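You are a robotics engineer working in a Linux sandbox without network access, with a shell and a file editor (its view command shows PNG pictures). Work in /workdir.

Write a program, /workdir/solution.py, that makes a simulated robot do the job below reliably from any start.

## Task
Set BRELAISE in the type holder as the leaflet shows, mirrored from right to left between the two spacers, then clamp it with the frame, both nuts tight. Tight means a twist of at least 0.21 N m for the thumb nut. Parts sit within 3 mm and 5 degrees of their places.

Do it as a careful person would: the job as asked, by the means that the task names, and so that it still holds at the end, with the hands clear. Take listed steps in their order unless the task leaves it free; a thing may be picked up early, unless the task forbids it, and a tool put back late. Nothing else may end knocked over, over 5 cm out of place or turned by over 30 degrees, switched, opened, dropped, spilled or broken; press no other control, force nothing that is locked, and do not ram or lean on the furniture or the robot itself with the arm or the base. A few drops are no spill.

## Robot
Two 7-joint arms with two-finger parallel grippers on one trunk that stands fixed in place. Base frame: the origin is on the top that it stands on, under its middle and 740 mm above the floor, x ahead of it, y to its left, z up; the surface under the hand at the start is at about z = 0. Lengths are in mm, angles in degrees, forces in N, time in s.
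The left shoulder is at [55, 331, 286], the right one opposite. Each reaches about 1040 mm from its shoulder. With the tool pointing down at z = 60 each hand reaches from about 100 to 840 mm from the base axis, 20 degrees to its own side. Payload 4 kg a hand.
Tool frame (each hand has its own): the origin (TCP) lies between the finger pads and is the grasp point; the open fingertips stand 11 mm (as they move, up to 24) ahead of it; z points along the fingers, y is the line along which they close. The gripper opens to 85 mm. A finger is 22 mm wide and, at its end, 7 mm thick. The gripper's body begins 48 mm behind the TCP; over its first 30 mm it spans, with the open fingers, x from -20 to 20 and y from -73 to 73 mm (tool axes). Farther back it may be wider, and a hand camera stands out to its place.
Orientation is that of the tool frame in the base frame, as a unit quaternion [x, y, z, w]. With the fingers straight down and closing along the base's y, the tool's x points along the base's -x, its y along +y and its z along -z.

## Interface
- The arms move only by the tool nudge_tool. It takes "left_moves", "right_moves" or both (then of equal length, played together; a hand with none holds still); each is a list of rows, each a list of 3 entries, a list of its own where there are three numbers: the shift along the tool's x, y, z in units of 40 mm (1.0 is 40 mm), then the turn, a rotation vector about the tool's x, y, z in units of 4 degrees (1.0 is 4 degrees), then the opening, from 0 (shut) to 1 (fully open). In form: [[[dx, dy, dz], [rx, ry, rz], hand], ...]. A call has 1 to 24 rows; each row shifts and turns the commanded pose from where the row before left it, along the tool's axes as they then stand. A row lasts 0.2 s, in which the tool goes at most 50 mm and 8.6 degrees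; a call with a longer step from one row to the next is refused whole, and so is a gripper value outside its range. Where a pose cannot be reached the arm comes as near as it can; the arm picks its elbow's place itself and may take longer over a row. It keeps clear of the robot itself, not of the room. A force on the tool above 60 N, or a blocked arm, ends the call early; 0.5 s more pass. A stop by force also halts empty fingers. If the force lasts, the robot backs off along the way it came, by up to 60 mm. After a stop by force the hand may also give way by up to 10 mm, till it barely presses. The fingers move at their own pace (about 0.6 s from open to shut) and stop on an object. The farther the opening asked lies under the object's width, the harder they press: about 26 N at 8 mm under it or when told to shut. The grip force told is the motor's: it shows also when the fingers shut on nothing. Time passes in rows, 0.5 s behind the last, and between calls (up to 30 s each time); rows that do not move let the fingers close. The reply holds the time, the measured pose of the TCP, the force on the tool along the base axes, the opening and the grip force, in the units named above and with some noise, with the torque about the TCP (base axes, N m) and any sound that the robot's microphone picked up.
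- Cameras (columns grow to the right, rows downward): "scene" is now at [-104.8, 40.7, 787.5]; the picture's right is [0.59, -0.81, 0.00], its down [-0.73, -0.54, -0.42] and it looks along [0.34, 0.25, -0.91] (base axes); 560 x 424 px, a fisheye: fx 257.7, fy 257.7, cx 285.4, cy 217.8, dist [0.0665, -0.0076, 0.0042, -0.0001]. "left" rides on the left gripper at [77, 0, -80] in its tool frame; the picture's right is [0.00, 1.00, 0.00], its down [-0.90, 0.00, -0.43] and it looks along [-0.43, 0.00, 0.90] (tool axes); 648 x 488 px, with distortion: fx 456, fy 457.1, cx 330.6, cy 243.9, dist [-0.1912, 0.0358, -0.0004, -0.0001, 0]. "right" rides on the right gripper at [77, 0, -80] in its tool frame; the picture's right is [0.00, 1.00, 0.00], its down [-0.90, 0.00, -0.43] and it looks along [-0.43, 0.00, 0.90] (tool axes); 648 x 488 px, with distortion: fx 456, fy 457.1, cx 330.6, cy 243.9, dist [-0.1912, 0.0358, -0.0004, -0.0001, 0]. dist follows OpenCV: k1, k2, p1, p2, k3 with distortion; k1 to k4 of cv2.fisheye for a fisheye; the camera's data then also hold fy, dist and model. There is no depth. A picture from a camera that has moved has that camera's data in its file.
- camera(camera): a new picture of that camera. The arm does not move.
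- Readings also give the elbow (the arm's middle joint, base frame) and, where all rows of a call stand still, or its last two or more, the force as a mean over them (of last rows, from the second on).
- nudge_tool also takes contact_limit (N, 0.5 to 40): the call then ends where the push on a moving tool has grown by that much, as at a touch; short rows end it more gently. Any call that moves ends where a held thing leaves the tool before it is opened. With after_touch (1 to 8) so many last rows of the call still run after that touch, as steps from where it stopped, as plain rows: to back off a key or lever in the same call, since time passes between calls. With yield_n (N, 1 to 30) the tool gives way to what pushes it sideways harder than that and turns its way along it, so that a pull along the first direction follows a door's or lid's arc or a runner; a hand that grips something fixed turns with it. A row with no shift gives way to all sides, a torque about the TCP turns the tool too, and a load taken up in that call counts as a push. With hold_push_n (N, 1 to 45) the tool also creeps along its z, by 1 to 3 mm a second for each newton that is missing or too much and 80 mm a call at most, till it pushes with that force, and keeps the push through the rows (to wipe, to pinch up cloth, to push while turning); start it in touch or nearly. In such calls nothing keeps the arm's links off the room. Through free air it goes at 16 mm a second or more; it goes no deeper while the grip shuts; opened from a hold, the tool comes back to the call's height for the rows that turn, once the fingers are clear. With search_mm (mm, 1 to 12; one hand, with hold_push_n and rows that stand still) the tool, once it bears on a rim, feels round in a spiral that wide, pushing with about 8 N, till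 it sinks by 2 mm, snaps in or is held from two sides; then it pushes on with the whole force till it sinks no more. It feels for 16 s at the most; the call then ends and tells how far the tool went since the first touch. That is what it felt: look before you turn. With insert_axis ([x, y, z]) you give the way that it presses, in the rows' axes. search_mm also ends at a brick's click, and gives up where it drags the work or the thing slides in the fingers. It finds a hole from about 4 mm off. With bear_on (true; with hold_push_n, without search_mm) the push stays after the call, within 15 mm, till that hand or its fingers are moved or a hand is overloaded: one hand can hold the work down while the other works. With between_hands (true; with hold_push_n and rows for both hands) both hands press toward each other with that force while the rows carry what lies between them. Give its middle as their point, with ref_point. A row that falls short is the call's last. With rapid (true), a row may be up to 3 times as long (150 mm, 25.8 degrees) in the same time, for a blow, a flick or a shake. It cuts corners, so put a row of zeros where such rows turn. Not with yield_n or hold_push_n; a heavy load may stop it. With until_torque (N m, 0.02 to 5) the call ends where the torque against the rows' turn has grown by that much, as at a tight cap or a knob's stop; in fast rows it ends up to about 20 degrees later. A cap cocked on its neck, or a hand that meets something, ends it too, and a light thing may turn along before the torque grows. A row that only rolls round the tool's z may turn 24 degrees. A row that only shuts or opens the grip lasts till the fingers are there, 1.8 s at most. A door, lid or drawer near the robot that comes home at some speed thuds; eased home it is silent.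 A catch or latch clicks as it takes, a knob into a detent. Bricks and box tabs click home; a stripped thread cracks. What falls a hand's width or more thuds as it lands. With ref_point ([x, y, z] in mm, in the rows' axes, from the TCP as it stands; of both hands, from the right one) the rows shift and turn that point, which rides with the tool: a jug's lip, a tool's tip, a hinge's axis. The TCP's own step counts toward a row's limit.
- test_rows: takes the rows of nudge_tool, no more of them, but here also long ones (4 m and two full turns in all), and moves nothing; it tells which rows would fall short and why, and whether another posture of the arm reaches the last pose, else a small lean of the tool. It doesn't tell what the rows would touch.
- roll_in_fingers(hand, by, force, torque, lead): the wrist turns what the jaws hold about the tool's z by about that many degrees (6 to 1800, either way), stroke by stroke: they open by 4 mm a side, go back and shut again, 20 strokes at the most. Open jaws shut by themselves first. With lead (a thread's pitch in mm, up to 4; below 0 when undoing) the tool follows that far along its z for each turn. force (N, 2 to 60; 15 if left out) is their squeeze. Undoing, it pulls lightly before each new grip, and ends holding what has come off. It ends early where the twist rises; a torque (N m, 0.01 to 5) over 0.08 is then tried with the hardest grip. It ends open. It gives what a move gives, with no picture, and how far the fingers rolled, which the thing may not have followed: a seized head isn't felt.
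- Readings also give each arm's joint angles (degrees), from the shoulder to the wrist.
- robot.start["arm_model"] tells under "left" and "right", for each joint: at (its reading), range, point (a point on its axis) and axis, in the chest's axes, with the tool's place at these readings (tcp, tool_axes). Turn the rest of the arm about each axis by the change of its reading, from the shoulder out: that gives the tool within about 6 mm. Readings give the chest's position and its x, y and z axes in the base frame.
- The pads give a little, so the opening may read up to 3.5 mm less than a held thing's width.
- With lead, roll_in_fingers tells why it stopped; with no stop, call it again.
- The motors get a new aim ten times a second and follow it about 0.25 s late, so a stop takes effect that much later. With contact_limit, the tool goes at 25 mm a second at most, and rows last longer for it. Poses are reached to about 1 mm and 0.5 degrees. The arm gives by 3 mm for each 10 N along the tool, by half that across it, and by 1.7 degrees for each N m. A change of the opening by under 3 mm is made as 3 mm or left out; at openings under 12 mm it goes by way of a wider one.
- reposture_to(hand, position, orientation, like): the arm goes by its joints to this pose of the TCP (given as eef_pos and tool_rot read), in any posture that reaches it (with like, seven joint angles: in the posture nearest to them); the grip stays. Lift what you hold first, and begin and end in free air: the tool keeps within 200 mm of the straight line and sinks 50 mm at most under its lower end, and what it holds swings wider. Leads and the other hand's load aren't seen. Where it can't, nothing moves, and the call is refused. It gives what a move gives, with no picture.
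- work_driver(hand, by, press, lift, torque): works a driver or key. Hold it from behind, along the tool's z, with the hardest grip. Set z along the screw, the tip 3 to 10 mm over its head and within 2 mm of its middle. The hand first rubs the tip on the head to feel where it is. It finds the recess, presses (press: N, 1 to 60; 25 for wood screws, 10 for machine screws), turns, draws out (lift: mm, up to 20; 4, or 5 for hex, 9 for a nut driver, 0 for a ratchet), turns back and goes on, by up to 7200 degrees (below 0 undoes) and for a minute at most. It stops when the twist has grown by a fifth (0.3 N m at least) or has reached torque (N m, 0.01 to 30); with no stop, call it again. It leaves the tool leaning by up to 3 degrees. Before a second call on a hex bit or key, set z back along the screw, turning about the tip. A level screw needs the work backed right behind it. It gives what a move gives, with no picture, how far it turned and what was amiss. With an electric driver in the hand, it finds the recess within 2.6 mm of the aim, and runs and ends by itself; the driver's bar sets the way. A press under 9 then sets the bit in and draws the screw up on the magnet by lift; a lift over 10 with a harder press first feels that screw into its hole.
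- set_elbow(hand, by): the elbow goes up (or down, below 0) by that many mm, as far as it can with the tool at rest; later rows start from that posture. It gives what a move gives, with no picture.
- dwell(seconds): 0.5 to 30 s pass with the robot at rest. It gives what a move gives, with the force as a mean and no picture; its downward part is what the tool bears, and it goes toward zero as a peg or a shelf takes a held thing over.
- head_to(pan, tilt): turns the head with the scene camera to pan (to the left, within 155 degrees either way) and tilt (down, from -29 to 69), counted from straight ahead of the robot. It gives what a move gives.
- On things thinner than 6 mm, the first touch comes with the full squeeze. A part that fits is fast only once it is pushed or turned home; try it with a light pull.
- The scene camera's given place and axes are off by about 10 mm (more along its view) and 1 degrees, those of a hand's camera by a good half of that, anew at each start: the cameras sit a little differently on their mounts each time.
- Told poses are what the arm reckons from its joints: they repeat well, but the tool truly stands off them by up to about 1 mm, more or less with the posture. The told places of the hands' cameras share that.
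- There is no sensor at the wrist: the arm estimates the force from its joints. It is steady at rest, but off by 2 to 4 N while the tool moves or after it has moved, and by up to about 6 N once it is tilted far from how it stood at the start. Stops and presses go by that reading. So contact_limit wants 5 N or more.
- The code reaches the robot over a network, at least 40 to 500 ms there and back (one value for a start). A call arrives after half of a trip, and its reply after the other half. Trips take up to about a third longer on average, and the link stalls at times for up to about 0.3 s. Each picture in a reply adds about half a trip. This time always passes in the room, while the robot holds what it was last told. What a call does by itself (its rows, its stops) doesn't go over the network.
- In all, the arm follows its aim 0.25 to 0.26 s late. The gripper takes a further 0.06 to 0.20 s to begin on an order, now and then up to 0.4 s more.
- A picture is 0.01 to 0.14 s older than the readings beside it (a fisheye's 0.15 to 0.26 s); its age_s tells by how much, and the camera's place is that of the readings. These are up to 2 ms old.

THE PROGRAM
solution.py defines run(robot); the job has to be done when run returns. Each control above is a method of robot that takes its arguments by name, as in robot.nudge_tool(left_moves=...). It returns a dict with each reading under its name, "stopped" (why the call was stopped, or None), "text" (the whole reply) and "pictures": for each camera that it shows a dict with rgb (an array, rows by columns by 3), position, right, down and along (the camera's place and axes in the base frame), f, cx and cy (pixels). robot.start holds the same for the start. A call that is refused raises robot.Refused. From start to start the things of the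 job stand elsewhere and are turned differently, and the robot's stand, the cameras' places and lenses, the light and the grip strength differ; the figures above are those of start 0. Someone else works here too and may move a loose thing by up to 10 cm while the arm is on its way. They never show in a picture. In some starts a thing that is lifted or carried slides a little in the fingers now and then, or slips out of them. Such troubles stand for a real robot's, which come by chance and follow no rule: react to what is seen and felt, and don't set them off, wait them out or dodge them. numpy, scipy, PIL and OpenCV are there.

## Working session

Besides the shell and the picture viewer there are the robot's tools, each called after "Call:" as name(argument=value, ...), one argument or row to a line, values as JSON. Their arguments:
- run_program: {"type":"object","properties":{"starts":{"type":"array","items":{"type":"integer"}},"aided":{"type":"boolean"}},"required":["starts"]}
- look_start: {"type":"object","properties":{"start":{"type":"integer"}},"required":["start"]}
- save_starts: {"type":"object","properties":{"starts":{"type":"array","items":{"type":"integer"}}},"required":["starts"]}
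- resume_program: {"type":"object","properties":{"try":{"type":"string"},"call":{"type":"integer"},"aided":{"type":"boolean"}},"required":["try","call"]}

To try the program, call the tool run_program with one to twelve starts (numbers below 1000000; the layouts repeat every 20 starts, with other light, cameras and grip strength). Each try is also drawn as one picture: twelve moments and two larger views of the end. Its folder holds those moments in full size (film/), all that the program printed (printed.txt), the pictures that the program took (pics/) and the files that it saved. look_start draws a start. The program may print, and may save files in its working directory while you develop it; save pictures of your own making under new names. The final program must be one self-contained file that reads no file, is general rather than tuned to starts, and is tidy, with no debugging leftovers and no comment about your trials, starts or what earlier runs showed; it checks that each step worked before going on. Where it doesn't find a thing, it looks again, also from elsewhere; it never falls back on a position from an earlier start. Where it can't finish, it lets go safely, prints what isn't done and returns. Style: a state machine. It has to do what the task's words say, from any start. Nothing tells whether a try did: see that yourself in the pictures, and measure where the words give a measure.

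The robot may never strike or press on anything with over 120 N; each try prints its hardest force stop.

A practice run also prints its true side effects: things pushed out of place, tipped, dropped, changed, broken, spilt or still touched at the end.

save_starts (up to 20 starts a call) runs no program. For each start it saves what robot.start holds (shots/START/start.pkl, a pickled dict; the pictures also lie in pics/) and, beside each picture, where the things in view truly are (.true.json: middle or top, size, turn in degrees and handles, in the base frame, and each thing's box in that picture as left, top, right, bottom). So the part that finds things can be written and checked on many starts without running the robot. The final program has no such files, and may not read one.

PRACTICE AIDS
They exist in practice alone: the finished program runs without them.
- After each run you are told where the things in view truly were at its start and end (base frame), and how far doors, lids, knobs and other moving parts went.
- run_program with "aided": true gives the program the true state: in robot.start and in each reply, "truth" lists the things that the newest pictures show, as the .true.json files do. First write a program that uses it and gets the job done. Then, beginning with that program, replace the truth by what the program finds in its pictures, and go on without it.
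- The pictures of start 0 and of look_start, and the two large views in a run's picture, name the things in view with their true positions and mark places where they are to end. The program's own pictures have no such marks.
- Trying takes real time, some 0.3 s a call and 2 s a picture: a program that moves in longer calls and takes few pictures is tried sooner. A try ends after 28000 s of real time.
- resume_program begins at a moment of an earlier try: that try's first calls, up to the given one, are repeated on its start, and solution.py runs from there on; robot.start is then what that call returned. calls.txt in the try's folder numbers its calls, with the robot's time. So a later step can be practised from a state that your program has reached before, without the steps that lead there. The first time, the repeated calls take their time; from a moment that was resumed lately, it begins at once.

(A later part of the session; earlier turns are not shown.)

```bash
cd /workdir/dev; cat p6_bench.py p7_plan.py
```

```text
# ---------------------------------------------------------------------------------------------
# What is known of the table
# ---------------------------------------------------------------------------------------------

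TRAY_COLOURS = {TYPE_TRAY: ("blue", 7), CLAMP_TRAY: ("blue", 10), CLOTH_TRAY: ("pink", 30)}
SCENE_DOUBT = 35.0


class Bench:
    """The large things, the loose parts, and the parts already mounted on the holder."""

    def __init__(self, table, large):
        self.table = table
        self.large = {thing.shape: Thing(thing.shape, thing.pose, SCENE_DOUBT) for thing in large}
        self.rough = {thing.shape: thing.pose for thing in large}
        self.loose = []
        self.hints = []     # points where something showed that could not be told
        self.mounted = []   # with their poses on the holder
        self.row_proved = False
        self.cells = np.array([(x, y, 12.0) for x, y in product(range(-150, 720, 30), range(-900, 901, 30))
                               if self.on_table((x, y), 10)])
        self.unseen = np.ones(len(self.cells), bool)

    @property
    def holder(self):
        return self.large[HOLDER]

    def on_holder(self):
        return [Thing(part.shape, self.holder.pose @ part.pose) for part in self.mounted]

    def things(self, but=(), mounted=True):
        return [thing for thing in [*self.large.values(), *self.loose, *self.on_holder() * mounted] if thing not in but]

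    def in_the_way(self):
        """The loose parts that lie on top of the holder or in its channel, the leftmost first."""
        space = Boxes([(self.holder.pose @ shift(z=40), (248, 52, 40))])
        found = [part for part in self.loose if space.distance(apply(part.pose, part.shape.edges[:, :3])).min() < 0]
        return sorted(found, key=lambda part: (inv(self.holder.pose) @ part.pose)[0, 3])

    def doubtful_beside(self, parts):
        """The trays that only the head has seen and that may stand close to one of these parts."""
        corners = np.vstack([part.corners() for part in parts])
        return [tray for tray in self.large.values() if tray.shape in TRAY_COLOURS and tray.doubt > 6
                and Boxes(tray.boxes(tray.doubt)).distance(corners).min() < 30]

    def unmount(self, missing):
        """Forget the missing ones of the mounted parts, and count those that came after them as loose again."""
        first = min(missing)
        self.loose += [part for step, part in enumerate(self.on_holder()) if step > first and step not in missing]
        del self.mounted[first:]
        self.row_proved &= first > len(ROW)

    def boxes(self, but=(), extra=()):
        """The things as obstacles, each grown by its doubt."""
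        return Boxes([box for thing in [*self.things(but), *extra] for box in thing.boxes(thing.doubt)])

    def screens(self, but=(), mounted=True):
        """The things as they hide one another."""
        return Boxes([box for thing in self.things(but, mounted) for box in thing.boxes()] or [slab(1, 1, -2, -1)])

    def on_table(self, point, margin=0.0):
        return cv2.pointPolygonTest(self.table, (float(point[0]), float(point[1])), True) > margin

    def floor_at(self, point):
        """The height of what a part would stand on at a point."""
        floors = [(HOLDER, CHANNEL_LENGTH, CHANNEL_WIDTH, CHANNEL_FLOOR), (HOLDER, 244, 46, HOLDER_TOP),
                  (HOLDER, 250, 78, 8), (TYPE_TRAY, 200, 190, TRAY_FLOOR), (CLAMP_TRAY, 270, 150, TRAY_FLOOR)]
        for shape, length, width, height in floors:
            if shape in self.large:
                x, y, _ = np.abs(apply(inv(self.large[shape].pose), [point])[0])
                if x < length / 2 and y < width / 2:
                    return height
        return 0.0

    def spots(self, room, near, but=()):
        """Well spaced points of bare table with this much room, those near the given points first."""
        points = np.array([(x, y, 20.0) for x, y in product(range(220, 600, 20), range(-500, 600, 20))
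                           if self.on_table((x, y), 90)])
        points = points[self.boxes(but).distance(points, room + 1) > room]
        chosen = []
        for point in points[np.argsort(cdist(points[:, :2], np.array(near)[:, :2]).sum(1))]:
            if all(norm(point - other) > 55 for other in chosen):
                chosen.append(point)
        return chosen

    def next_hint(self, near):
        """A point to study, once the table has been seen well beyond it; else None."""
        nearest = min(norm(self.cells[self.unseen] - near, axis=1), default=np.inf)
        self.hints.sort(key=lambda hint: -norm(hint - near))
        return self.hints.pop() if self.hints and norm(self.hints[-1] - near) + 120 < nearest else None

    def next_unseen(self, near):
        """The middle of the unseen patch of table that is nearest to a point, or None."""
        cells = self.cells[self.unseen]
        if not len(cells):
            return None
        nearest = cells[norm(cells - near, axis=1).argmin()]
        self.unseen &= norm(self.cells - nearest, axis=1) > 45
        return cells[norm(cells - nearest, axis=1) < 110].mean(0)

    def forget_seen(self):
        self.unseen[:] = True
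        self.hints = []

    def again(self, part):
        """The same part as the newest picture shows it, if it is still in its place."""
        seen = self.overlaps(part, self.loose)
        if seen and seen.shape is part.shape:
            poses = seen.pose @ turn(Z, range(0, 360, part.shape.period))
            seen.pose = poses[norm(poses[:, :3, :3] - part.pose[:3, :3], axis=(1, 2)).argmin()]
            distance, angle = gap(seen.pose, part.pose)
            if distance < 8 and angle < 12:
                return seen
        return None

    def update(self, view):
        """Take in a picture from a hand."""
        if LEAFLET in self.large:
            view.hide(apply(self.large[LEAFLET].pose, LEAFLET.edges[:, :3]), 8)
        self.see_holder(view)
        for shape in TRAY_COLOURS:
            if shape in self.large:
                self.see_tray(view, self.large[shape])
        self.adjust_rough()
        self.see_loose(view)
        shown = view.shows(view.project(self.cells[:, None] + ring(0, 0, 28, 8)[:, :3])).all(1)
        self.unseen &= ~(shown & (norm(self.cells - view.eye, axis=1) < FAR_SIGHT - 50))

    def see_tray(self, view, tray):
        colour, height = TRAY_COLOURS[tray.shape]
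        if in_view(view, tray) < 0.2 or norm(tray.middle() - view.eye) > 550:
            return
        others = self.screens([tray])
        plain = view
        if colour == "blue":
            plain = view.only(colour)
            plain.hide(apply(self.holder.pose, corners_of(HOLDER.boxes[:2])))

        def fitted(thing, reach, prior):
            seen, fit = refine(plain, silhouette(view, thing) if colour == "blue" else thing, reach, prior, others)
            return Thing(tray.shape, level(seen.pose)), fit

        if tray.doubt < 6:
            seen, fit = fitted(tray, 2.5, on_level(0.3, 0.2, 0.1, 0.02))
            if fit.matched > 0.3 or fit.shown < 30:
                tray.pose = seen.pose if fit.matched > 0.5 else tray.pose
                return
        score, rough = fit_region(view, tray.shape, colour, height, tray.middle(), 70)
        options = []
        for side in (0, 90) if score > 0.3 else ():
            where = search(plain, tray.shape, turned(rough, side + np.arange(-8, 9)), 20, 2, others=others)[1]
            seen, fit = fitted(Thing(tray.shape, where), 5, on_level(4, 2, 0.1, 0.02))
            options.append((fit.matched * (in_view(view, seen) > 0.55), seen))
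        matched, seen = max(options, key=first_of, default=(0, None))
        if matched > 0.45:
            tray.pose, tray.doubt = seen.pose, 1.0

    def assembly(self):
        """The holder together with its letters and frame, which still show when little else of it does."""
        marks = [placed(part.pose, part.shape.edges[part.shape.edges[:, 2] > (FACE if part.shape in ROW else 0)])
                 for part in self.mounted if part.shape is not NUT]
        boxes = [box for part in self.mounted for box in part.boxes()]
        return replace(HOLDER, boxes=HOLDER.boxes + boxes, edges=np.vstack([HOLDER.edges, *marks]))

    def see_holder(self, view):
        """Fit the holder where it was, or else find it anew."""
        holder = self.holder
        shape = self.assembly() if self.row_proved else HOLDER
        others = self.screens([holder], mounted=not self.row_proved)
        share = in_view(view, Thing(shape, holder.pose), others) * (norm(holder.middle() - view.eye) < FAR_SIGHT)
        if not holder.doubt:
            if share < 0.15:
                return
            for reach in (0, 4):
                where = search(view, shape, turned(holder, np.linspace(-0.3, 0.3, 1 + reach) * reach), reach, 0.7,
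                               others=others)[1]
                seen, fit = refine(view, Thing(shape, where), 1.5, on_level(1.5, 0.6, 0.4), others)
                if fit.matched > 0.5:
                    if fit.spread[:2].max() < 0.3:
                        holder.pose = level(seen.pose)
                    return
        score, seen = find_holder(view, view.hidden == 0)
        if score > 0.15:
            seen, fit = refine(view, Thing(shape, seen.pose), 2.0, on_level(2, 1))
            if fit.matched > 0.5 and in_view(view, seen) > 0.6:
                holder.pose, holder.doubt = level(seen.pose), 0.0
                return
        if share > 0.4:
            holder.doubt = max(holder.doubt, 12.0)

    def adjust_rough(self):
        """Shift what only the head has seen by the head's error at the nearest thing a hand has seen."""
        known = [shape for shape in self.rough if self.large[shape].doubt < 6]
        for shape in self.rough.keys() - {HOLDER, *known} if known else ():
            near = min(known, key=lambda other: apart(self.rough[other], self.rough[shape]))
            error = self.large[near].pose[:2, 3] - self.rough[near][:2, 3]
            if norm(error) < 1.5 * SCENE_DOUBT:
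                self.large[shape].pose, self.large[shape].doubt = shift(*error) @ self.rough[shape], 12.0

    def see_loose(self, view):
        """Find the loose parts in view, and forget those that are gone."""
        holder = view.cover(np.vstack([corners_of(self.holder.boxes()[1:2]), *(part.corners() for part in self.on_holder()),
                                       apply(self.holder.pose, outline(244, 46, HOLDER_TOP + RELIEF, 40, 0)[:, :3])]))
        found = [thing for thing in read_letters(view, self.floor_at)
                 if self.free_standing(thing) and not view.at(holder, view.project(apply(thing.pose, [(0, 0, RELIEF)])[0]))]
        found += self.find_frame(view)
        for thing in self.loose:
            if thing.shape is not FRAME and not self.overlaps(thing, found):
                found += self.follow(view, thing)
        unseen = [thing for thing in self.loose
                  if not self.overlaps(thing, found) and not self.plainly_shows(view, thing)]
        solid = found + unseen + self.on_holder() + [self.holder]
        known = np.zeros_like(view.hidden)
        for thing in solid + [self.large[shape] for shape in self.large if shape is CLOTH_TRAY]:
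            for box in thing.boxes(1 + thing.doubt / 2):
                view.cover(corners_of([box]), 1, known)
        screens = Boxes([box for thing in solid for box in thing.boxes()])
        for patch in odd_patches(view, known)[:8]:
            middle = view.ground(patch, 14).mean(0)
            if self.on_table(middle) and norm(middle - view.eye) < FAR_SIGHT:
                thing = guess(view, patch, self.floor_at, screens)
                if thing and not self.overlaps(thing, found + unseen) and self.free_standing(thing):
                    found.append(thing)
                elif part_like(view, patch) and all(norm(hint - middle) > 20 for hint in self.hints):
                    self.hints.append(middle)
        for thing in found:
            thing.doubt = norm(thing.middle() - view.eye) / 400
        self.loose = found + unseen
        self.hints = [hint for hint in self.hints if all(norm(hint - thing.middle()) > 18 for thing in self.loose)]

    def study(self, views, point):
        """Tell from several views what lies at a point."""
        self.loose = [thing for thing in self.loose if not thing.guessed or norm((thing.middle() - point)[:2]) > 18]
        self.hints = [hint for hint in self.hints if norm((hint - point)[:2]) > 18]
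        around = point + ring(0, 0, 7, 12)[:, :3]
        brass = np.mean([view.at(view.colours["brass"], view.project(around)) for view in views])
        floors = sorted({self.floor_at(near) for near in around})
        self.add(views, UNREAD if brass > 0.3 else [SPACER, NUT], [(*point[:2], floor) for floor in floors], 16)

    def search_holder(self, views, shape):
        """Look in several views for a part that has fallen on the holder."""
        places = [(x, 0, CHANNEL_FLOOR) for x in range(-72, 73, 36)] + [(x, 0, HOLDER_TOP) for x in range(-108, 109, 36)]
        self.add(views, [shape], apply(self.holder.pose, places), 24)

    def add(self, views, shapes, places, spread):
        known = [thing for thing in self.loose if not thing.guessed] + self.on_holder()
        for view, thing in product(views, known):
            for box in thing.boxes():
                view.hide(corners_of([box]), 1)
        others = Boxes([box for thing in [self.holder, *known] for box in thing.boxes()])
        thing = identify(views, shapes, places, spread, others)
        if thing and not self.overlaps(thing, known):
            self.loose = [other for other in self.loose if not self.overlaps(thing, [other])] + [thing]

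    def stray_brass(self, views):
        """A point on the holder where all the views show brass that belongs to no known part, or None."""
        points = apply(self.holder.pose, list(product(range(-124, 125, 4), range(-24, 25, 4), [28, 37])))
        densities = []
        for view in views:
            scale, known = view.scale(self.holder.middle()), np.zeros_like(view.hidden)
            for part in self.on_holder() + self.loose:
                view.cover(part.corners(), 2 * scale, known)
            brass = np.float32(view.colours["brass"] & (known == 0))
            densities.append(view.at(cv2.GaussianBlur(brass, (0, 0), 8 * scale), view.project(points)))
        density = np.mean(densities, 0) + np.min(densities, 0)
        return points[density.argmax()] if density.max() > 0.55 else None

    def plainly_shows(self, view, thing):
        margin = apply(shift(*thing.middle()), ring(0, 8, 24, 16)[:, :3])
        return (norm(thing.middle() - view.eye) < FAR_SIGHT - 50 and view.shows(view.project(margin)).all()
                and in_view(view, thing, self.screens([thing])) > 0.7)

    def free_standing(self, thing):
        return self.on_table(thing.middle()) and not self.overlaps(thing, self.on_holder())
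< truncated lines 275-348 >
...----------------------------------------------------------------------

HOVER = 55.0            # the hand looks from this far back before it takes a part
CARRY_HEIGHT = 56.0     # of a carried part's underside
STEEPEST_TILT = 63
ROLL_SWEEP = 150        # the hand turns a nut in strokes of about this many degrees
PAD_OUTLINE = np.array([(side * (5.95 + 5.05 * np.sin(a)), 0, 5.05 * np.cos(a) - 5.05)
                        for side in (-1, 1) for a in np.linspace(0, np.pi / 2, 6)]
                       + [(side * 11, 0, -back) for side in (-1, 1) for back in range(7, 37)])


@dataclass(frozen=True, eq=False)
class Grasp:
    tool: np.ndarray    # the tool's pose on the part
    width: float
    cost: float


@dataclass
class Move:
    arm: Arm
    part: Thing
    grasp: Grasp
    opening: float
    mounts: bool        # the part goes straight to its place on the holder
    cost: float

    def tool(self):
        return self.part.pose @ self.grasp.tool


def tip_grasp(tip, width, cost):
    """A grasp from the pose of the point between the fingertips."""
    return Grasp(tip @ shift(z=-fingertip(width)), width, cost)


def tilt_of(tools):
    return np.degrees(np.arccos(np.clip(-tools[..., 2, 2], -1, 1)))


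@lru_cache(None)
def mounting_grasps(shape):
    """Grasps with which a part can be put in its place on the holder."""
    if shape is NUT:
        return [tip_grasp(flat(0, 0, 6.5, 0) @ DOWN, 2 * NUT_RADIUS, 0)]
    grasps = []
    for side, tilt in product((0, 180), (0, -8, 8, -16, 16, -24, 24, -32, 32)):
        lean = turn(Z, side) @ turn(Y, tilt) @ DOWN
        pad = apply(lean, PAD_OUTLINE)
        if shape is FRAME:
            for offset, depth in product((20, 32, 44), (4, 1, -1.3)):
                tip = turn(Z, side) @ shift(-offset, 0, -depth - pad[:, 2].min()) @ turn(Y, tilt) @ DOWN
                grasps.append(tip_grasp(tip, 50, 0.4 * offset + 3 * (4 - depth)))
        elif abs(tilt) < 25:
            rise = SHOULDER + 2.2 - pad[:, 2].min()
            flush = shape.width / 2 - 1.2 - pad[pad[:, 2] + rise < FACE + 2, 0].max()
            grasps.append(tip_grasp(shift(flush, 0, rise) @ lean, HEAD, 2 * abs(tilt)))
    return grasps


@lru_cache(None)
def relay_grasps(shape):
    """Grasps with which a part can be lifted, however it lies."""
    if shape is NUT:
        return [tip_grasp(flat(0, 0, 8, spin) @ turn(Y, tilt) @ DOWN @ shift(z=depth), 2 * NUT_RADIUS, 12 - 2 * depth)
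                for spin, tilt, depth in product(range(0, 360, 15), range(-50, 51, 10), (5, 2, 0))]
    if shape is FRAME:
        return [tip_grasp(turn(Z, side) @ shift(offset, 0, 3) @ turn(Y, tilt) @ DOWN @ shift(z=depth), 50,
                          0.3 * abs(offset) + 12 - 4 * depth)
                for side, offset, tilt, depth in product((0, 180), range(-45, 46, 15), range(-40, 41, 10), (1.8, 0, -1.5))]
    grasps = []
    cells = np.array(list(product(np.arange(-15.5, 16), [0], np.arange(-15.5, 16))))
    for across in (np.eye(4), turn(Z, 90), turn(X, 90)):
        axes = shift(*shape.middle) @ across
        low, high = np.full(len(cells), np.inf), np.full(len(cells), -np.inf)
        for box in shape.boxes:
            corners = apply(inv(axes), corners_of([box]))
            inside = ((cells > corners.min(0)) & (cells < corners.max(0)))[:, ::2].all(1)
            low[inside] = np.minimum(low[inside], corners[:, 1].min())
            high[inside] = np.maximum(high[inside], corners[:, 1].max())
        face, low, high = cells[high > low], low[high > low], high[high > low]
        for angle, offset, depth in product(range(0, 360, 9), (0, -3.5, 3.5, -7, 7), np.arange(-5, 10, 2)):
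            tip = turn(Y, angle) @ shift(offset, 0, depth)
            x, _, z = apply(inv(tip), face).T
            outside = np.hypot(np.maximum(np.abs(x) - 5.95, 0), np.maximum(z + 5.05, 0)) - 5.05
            if not (outside < 0).any():
                continue
            least, most = low[outside < 2.5].min(), high[outside < 2.5].max()
            area = min(((outside < 0) & (low == least)).sum(), ((outside < 0) & (high == most)).sum())
            if area >= 45:
                tip = axes @ shift(y=(least + most) / 2) @ tip
                grasps += [tip_grasp(tip @ turn(Z, side), most - least, 2200 / area + abs(offset)) for side in (0, 180)]
    return grasps


def alike_poses(shape):
    """The turns under which a part looks the same, as far as they give different grasps."""
    return turn(Z, np.arange(0, 360, max(shape.period, 15)))


def load_spheres(shape, in_hand, margin=3.0):
    points = np.vstack([shape.corners, shape.edges[::3, :3]])
    return np.c_[apply(in_hand, points), np.tile([0.0, margin], (len(points), 1))]


def raised(tool, part):
    """The tool, lifted so that a part that it holds at this pose is at the height for carrying."""
    return shift(z=max(CARRY_HEIGHT - part.corners()[:, 2].min(), 22)) @ tool


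def strain(angles):
    """A cost for postures near the ends of the joints' ranges."""
    near = np.maximum(np.abs(angles) - (JOINT_LIMITS - [20, 15, 20, 8, 30, 12, 25]), 0).sum(-1)
    return near + np.maximum(STRAIGHTEST_ELBOW + 12 - angles[..., 3], 0) + np.maximum(25 - np.abs(angles[..., 5]), 0)


class Planner:
    """Chooses arm, grasp and place from what the bench knows."""

    def __init__(self, bench, arms):
        self.bench, self.arms = bench, arms
        self.failed = []    # (arm, tool pose) of tries that went wrong

    @staticmethod
    def strokes(tools):
        """At the part, backed off along the fingers, and lifted."""
        return np.stack([tools, tools @ shift(z=-HOVER), shift(z=HOVER) @ tools], -3)

    def effort(self, arm, tools):
        """A cost for working at these poses; infinite where the arm can't."""
        fits, angles = arm.reaches(self.strokes(tools))
        cost = 0.6 * tilt_of(tools) + strain(angles)
        for other, tool in self.failed:
            if other is arm:
                near = norm(tools[..., :3, 3] - tool[:3, 3], axis=-1) < 15
                cost = cost + 40 * (near & (norm(tools[..., :3, :3] - tool[:3, :3], axis=(-1, -2)) < 0.4))
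        level = np.abs(tools[..., 2, 1]) < 0.42
        return np.where(fits & level & (tilt_of(tools) <= STEEPEST_TILT), cost, np.inf)

    def clearance(self, arm, tool, width, opening, boxes):
        """The least room of the open hand on its way to a pose, and of the closed hand there."""
        stroke = np.array([tool @ shift(z=-back) for back in (0, 5, 12, 22, 36, HOVER)] + [shift(z=HOVER) @ tool])
        angles = arm.inverse(stroke, arm.inverse(tool)[0])[0]
        room = arm.room(angles[:1], boxes, width - 2)
        return min(room, arm.room(angles, boxes, opening)) if room > 0 else room

    def opening_for(self, arm, tool, width, boxes, narrow):
        for spare in (6, 4) if narrow else (13, 9):
            if self.clearance(arm, tool, width, width + spare, boxes) > (0.05 if narrow else 0.7):
                return width + spare
        return None

    def mounting_effort(self, arm, grasp, place):
        """A cost for mounting a part held like this; infinite if it can't be done."""
        boxes = self.bench.boxes(but=[self.bench.holder], extra=[Thing(HOLDER, self.bench.holder.pose)])
        if place.shape is NUT:
            return self.rolling(arm, place.pose, grasp, boxes)[0]
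        tool = place.pose @ grasp.tool
        cost = self.effort(arm, tool)
        if np.isfinite(cost) and self.clearance(arm, shift(-0.5 * place.pose[0, 0], -0.5 * place.pose[1, 0]) @ tool,
                                                grasp.width + 1, grasp.width + 8, boxes) > 0:
            return cost
        return np.inf

    def rolling(self, arm, stud, grasp, boxes):
        """The cost of turning a nut with this arm, and the hand's best pose at the start of a stroke."""
        tools = stud @ turn(Z, range(0, 360, 15)) @ grasp.tool
        cost = self.effort(arm, tools)
        angles = arm.inverse(tools)[0]
        free = np.array([np.isfinite(c) and arm.room(a, boxes, grasp.width + 9) > 0 for c, a in zip(cost, angles)])
        swept = np.all([np.roll(free, k) for k in range(ROLL_SWEEP // 15 + 1)], 0)
        cost = np.where(swept, cost + 0.2 * np.abs(angles[:, 6] + ROLL_SWEEP / 2), np.inf)
        return cost.min(), tools[cost.argmin()]

    def roller(self, nut, busy):
        """The arm that best turns a nut on its stud, and its pose at the start of a stroke."""
        boxes = Boxes([box for thing in self.bench.things() for box in thing.boxes()
                       if thing.shape is not NUT])
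        options = [(*self.rolling(arm, nut.pose, mounting_grasps(NUT)[0], boxes), arm) for arm in self.arms]
        cost, tool, arm = min(options, key=lambda option: option[0] + 60 * (option[2] is not busy))
        if not np.isfinite(cost):
            raise Trouble("no hand can turn the nut")
        return arm, tool

    def mountings(self, place):
        """(cost, arm, grasp) for each way in which the part can be mounted."""
        ways = [(self.mounting_effort(arm, grasp, place) + grasp.cost, arm, grasp)
                for arm in self.arms for grasp in mounting_grasps(place.shape)]
        return [way for way in ways if np.isfinite(way[0])]

    def direct(self, part, ways, busy):
        """Options (cost, arm, grasp, pose of the part) that take it straight to its place, the best first."""
        options, poses = [], part.pose @ alike_poses(part.shape)
        for cost, arm, grasp in ways if part.upright() else ():
            efforts = self.effort(arm, poses @ grasp.tool) + cost + 30 * (arm is not busy)
            options += [(effort, arm, grasp, where) for effort, where in zip(efforts, poses) if np.isfinite(effort)]
        return sorted(options, key=first_of)

    def best_move(self, parts, place, busy):
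        """The next move toward filling a place with one of these parts; with no place, toward clearing them away."""
        ways = self.mountings(place) if place else []
        if place and not ways:
            raise Trouble(f"no hand can bring the {name_of(place.shape)} to its place")
        moves = [move for part in parts if (move := self.move(part, ways if place and part.shape is place.shape else [], busy))]
        if not moves:
            raise Trouble(f"no hand can take the {name_of(parts[0].shape)} where it lies")
        return min(moves, key=lambda move: move.cost)

    def move(self, part, ways, busy):
        """The next move for a part: to its place if one grasp will do, else to a clear spot."""
        boxes = self.bench.boxes(but=[part])
        direct = self.direct(part, ways, busy)
        relays = None
        for narrow in (False, True):
            for cost, arm, grasp, where in direct:
                opening = self.opening_for(arm, where @ grasp.tool, grasp.width, boxes, narrow)
                if opening:
                    return Move(arm, Thing(part.shape, where), grasp, opening, True, cost + 200 * narrow)
            relays = relays or [(rest, self.relays(part, rest, busy)[:600]) for rest in self.rests(part)]
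            for rest, options in relays:
                for cost, arm, grasp in options:
                    opening = self.opening_for(arm, part.pose @ grasp.tool, grasp.width, boxes, narrow)
                    if opening and self.stage(arm, part, grasp, ways, [rest]):
                        return Move(arm, part, grasp, opening, False, cost + 100 + 200 * narrow)
        return None

    @staticmethod
    def rests(part):
        """The ways to set a part down, the most useful first."""
        if part.upright() or part.shape in (FRAME, NUT):
            return [np.eye(4)]
        sides = [turn(Y, 90), turn(Y, -90)]
        same = min(sides + [turn(X, END_LEAN), turn(X, -END_LEAN), turn(X, 180)],
                   key=lambda rest: norm(rest[2, :3] - part.pose[2, :3]))
        return [np.eye(4)] + sides * int(part.pose[2, 2] < -0.7) + [same]

    @staticmethod
    def above_table(tools):
        """Whether the hand can work at these poses, with its body and its camera clear of the table."""
        spheres = hand_spheres(50.0)
        spheres = spheres[spheres[:, 2] < -15]
        lowest = (apply(tools, spheres[:, :3])[..., 2] - spheres[:, 3] - spheres[:, 4]).min(-1)
        return (lowest > 3) & (tilt_of(tools) <= STEEPEST_TILT)

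    def lands(self, shape, rest, tools):
        """Whether a part that is held like this can be set down in this way."""
        tools = shape.lying(rest) @ tools
        return self.above_table(tools) & (np.abs(tools[..., 2, 1]) < 0.2)

    def relays(self, part, rest, busy):
        grasps = relay_grasps(part.shape)
        tools, own = np.array([grasp.tool for grasp in grasps]), np.array([grasp.cost for grasp in grasps])
        tips = tools @ np.array([shift(z=fingertip(grasp.width)) for grasp in grasps])
        landed = part.shape.lying(rest) @ tips
        lowest = np.minimum(*(apply(where, PAD_OUTLINE[:12])[..., 2].min(-1) for where in (landed, part.pose @ tips)))
        usable = np.flatnonzero(self.lands(part.shape, rest, tools) & self.above_table(part.pose @ tools) & (lowest > 1.1))
        options = []
        for arm in self.arms if len(usable) else ():
            cost = self.effort(arm, part.pose @ tools[usable]) + own[usable] + 0.3 * tilt_of(landed[usable])
            cost += 30 * (arm is not busy) + 6 * np.maximum(3 - lowest[usable], 0)
            options += [(c, arm, grasps[k]) for c, k in zip(cost, usable) if np.isfinite(c)]
        return sorted(options, key=first_of)

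    def stage(self, arm, part, grasp, ways, rests):
        """Where to set down a part that is held with this grasp, or None."""
        boxes = self.bench.boxes(but=[part])
        spots = self.bench.spots(75, [part.middle(), self.bench.holder.middle()], [part])[:14]
        here = arm.inverse(part.pose @ grasp.tool)[0]
        for rest in rests:
            if not (spots and self.lands(part.shape, rest, grasp.tool)):
                continue
            goals = np.array([flat(x, y, 0, yaw) for x, y, _ in spots for yaw in range(0, 360, 15)]) @ part.shape.lying(rest)
            tools = goals @ grasp.tool
            cost = self.effort(arm, tools) + 0.08 * np.abs(arm.inverse(tools)[0] - here).sum(1)
            cost += 1.5 * np.repeat(np.arange(len(spots)), 24)
            if rest[2, 2] > 0.9 and ways:
                onward = [self.effort(other, goals[:, None] @ alike_poses(part.shape) @ way.tool).min(1) + extra
                          for extra, other, way in sorted(ways, key=first_of)[:6]]
                cost += np.minimum(np.min(onward, 0), 150)
            for k in np.argsort(cost)[:12]:
                body = apply(goals[k], load_spheres(part.shape, np.eye(4))[:, :3])
                if (np.isfinite(cost[k]) and boxes.distance(body).min() > 25
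                        and self.clearance(arm, tools[k], grasp.width, grasp.width + 12, boxes) > 0):
                    return Thing(part.shape, goals[k])
        return None
```

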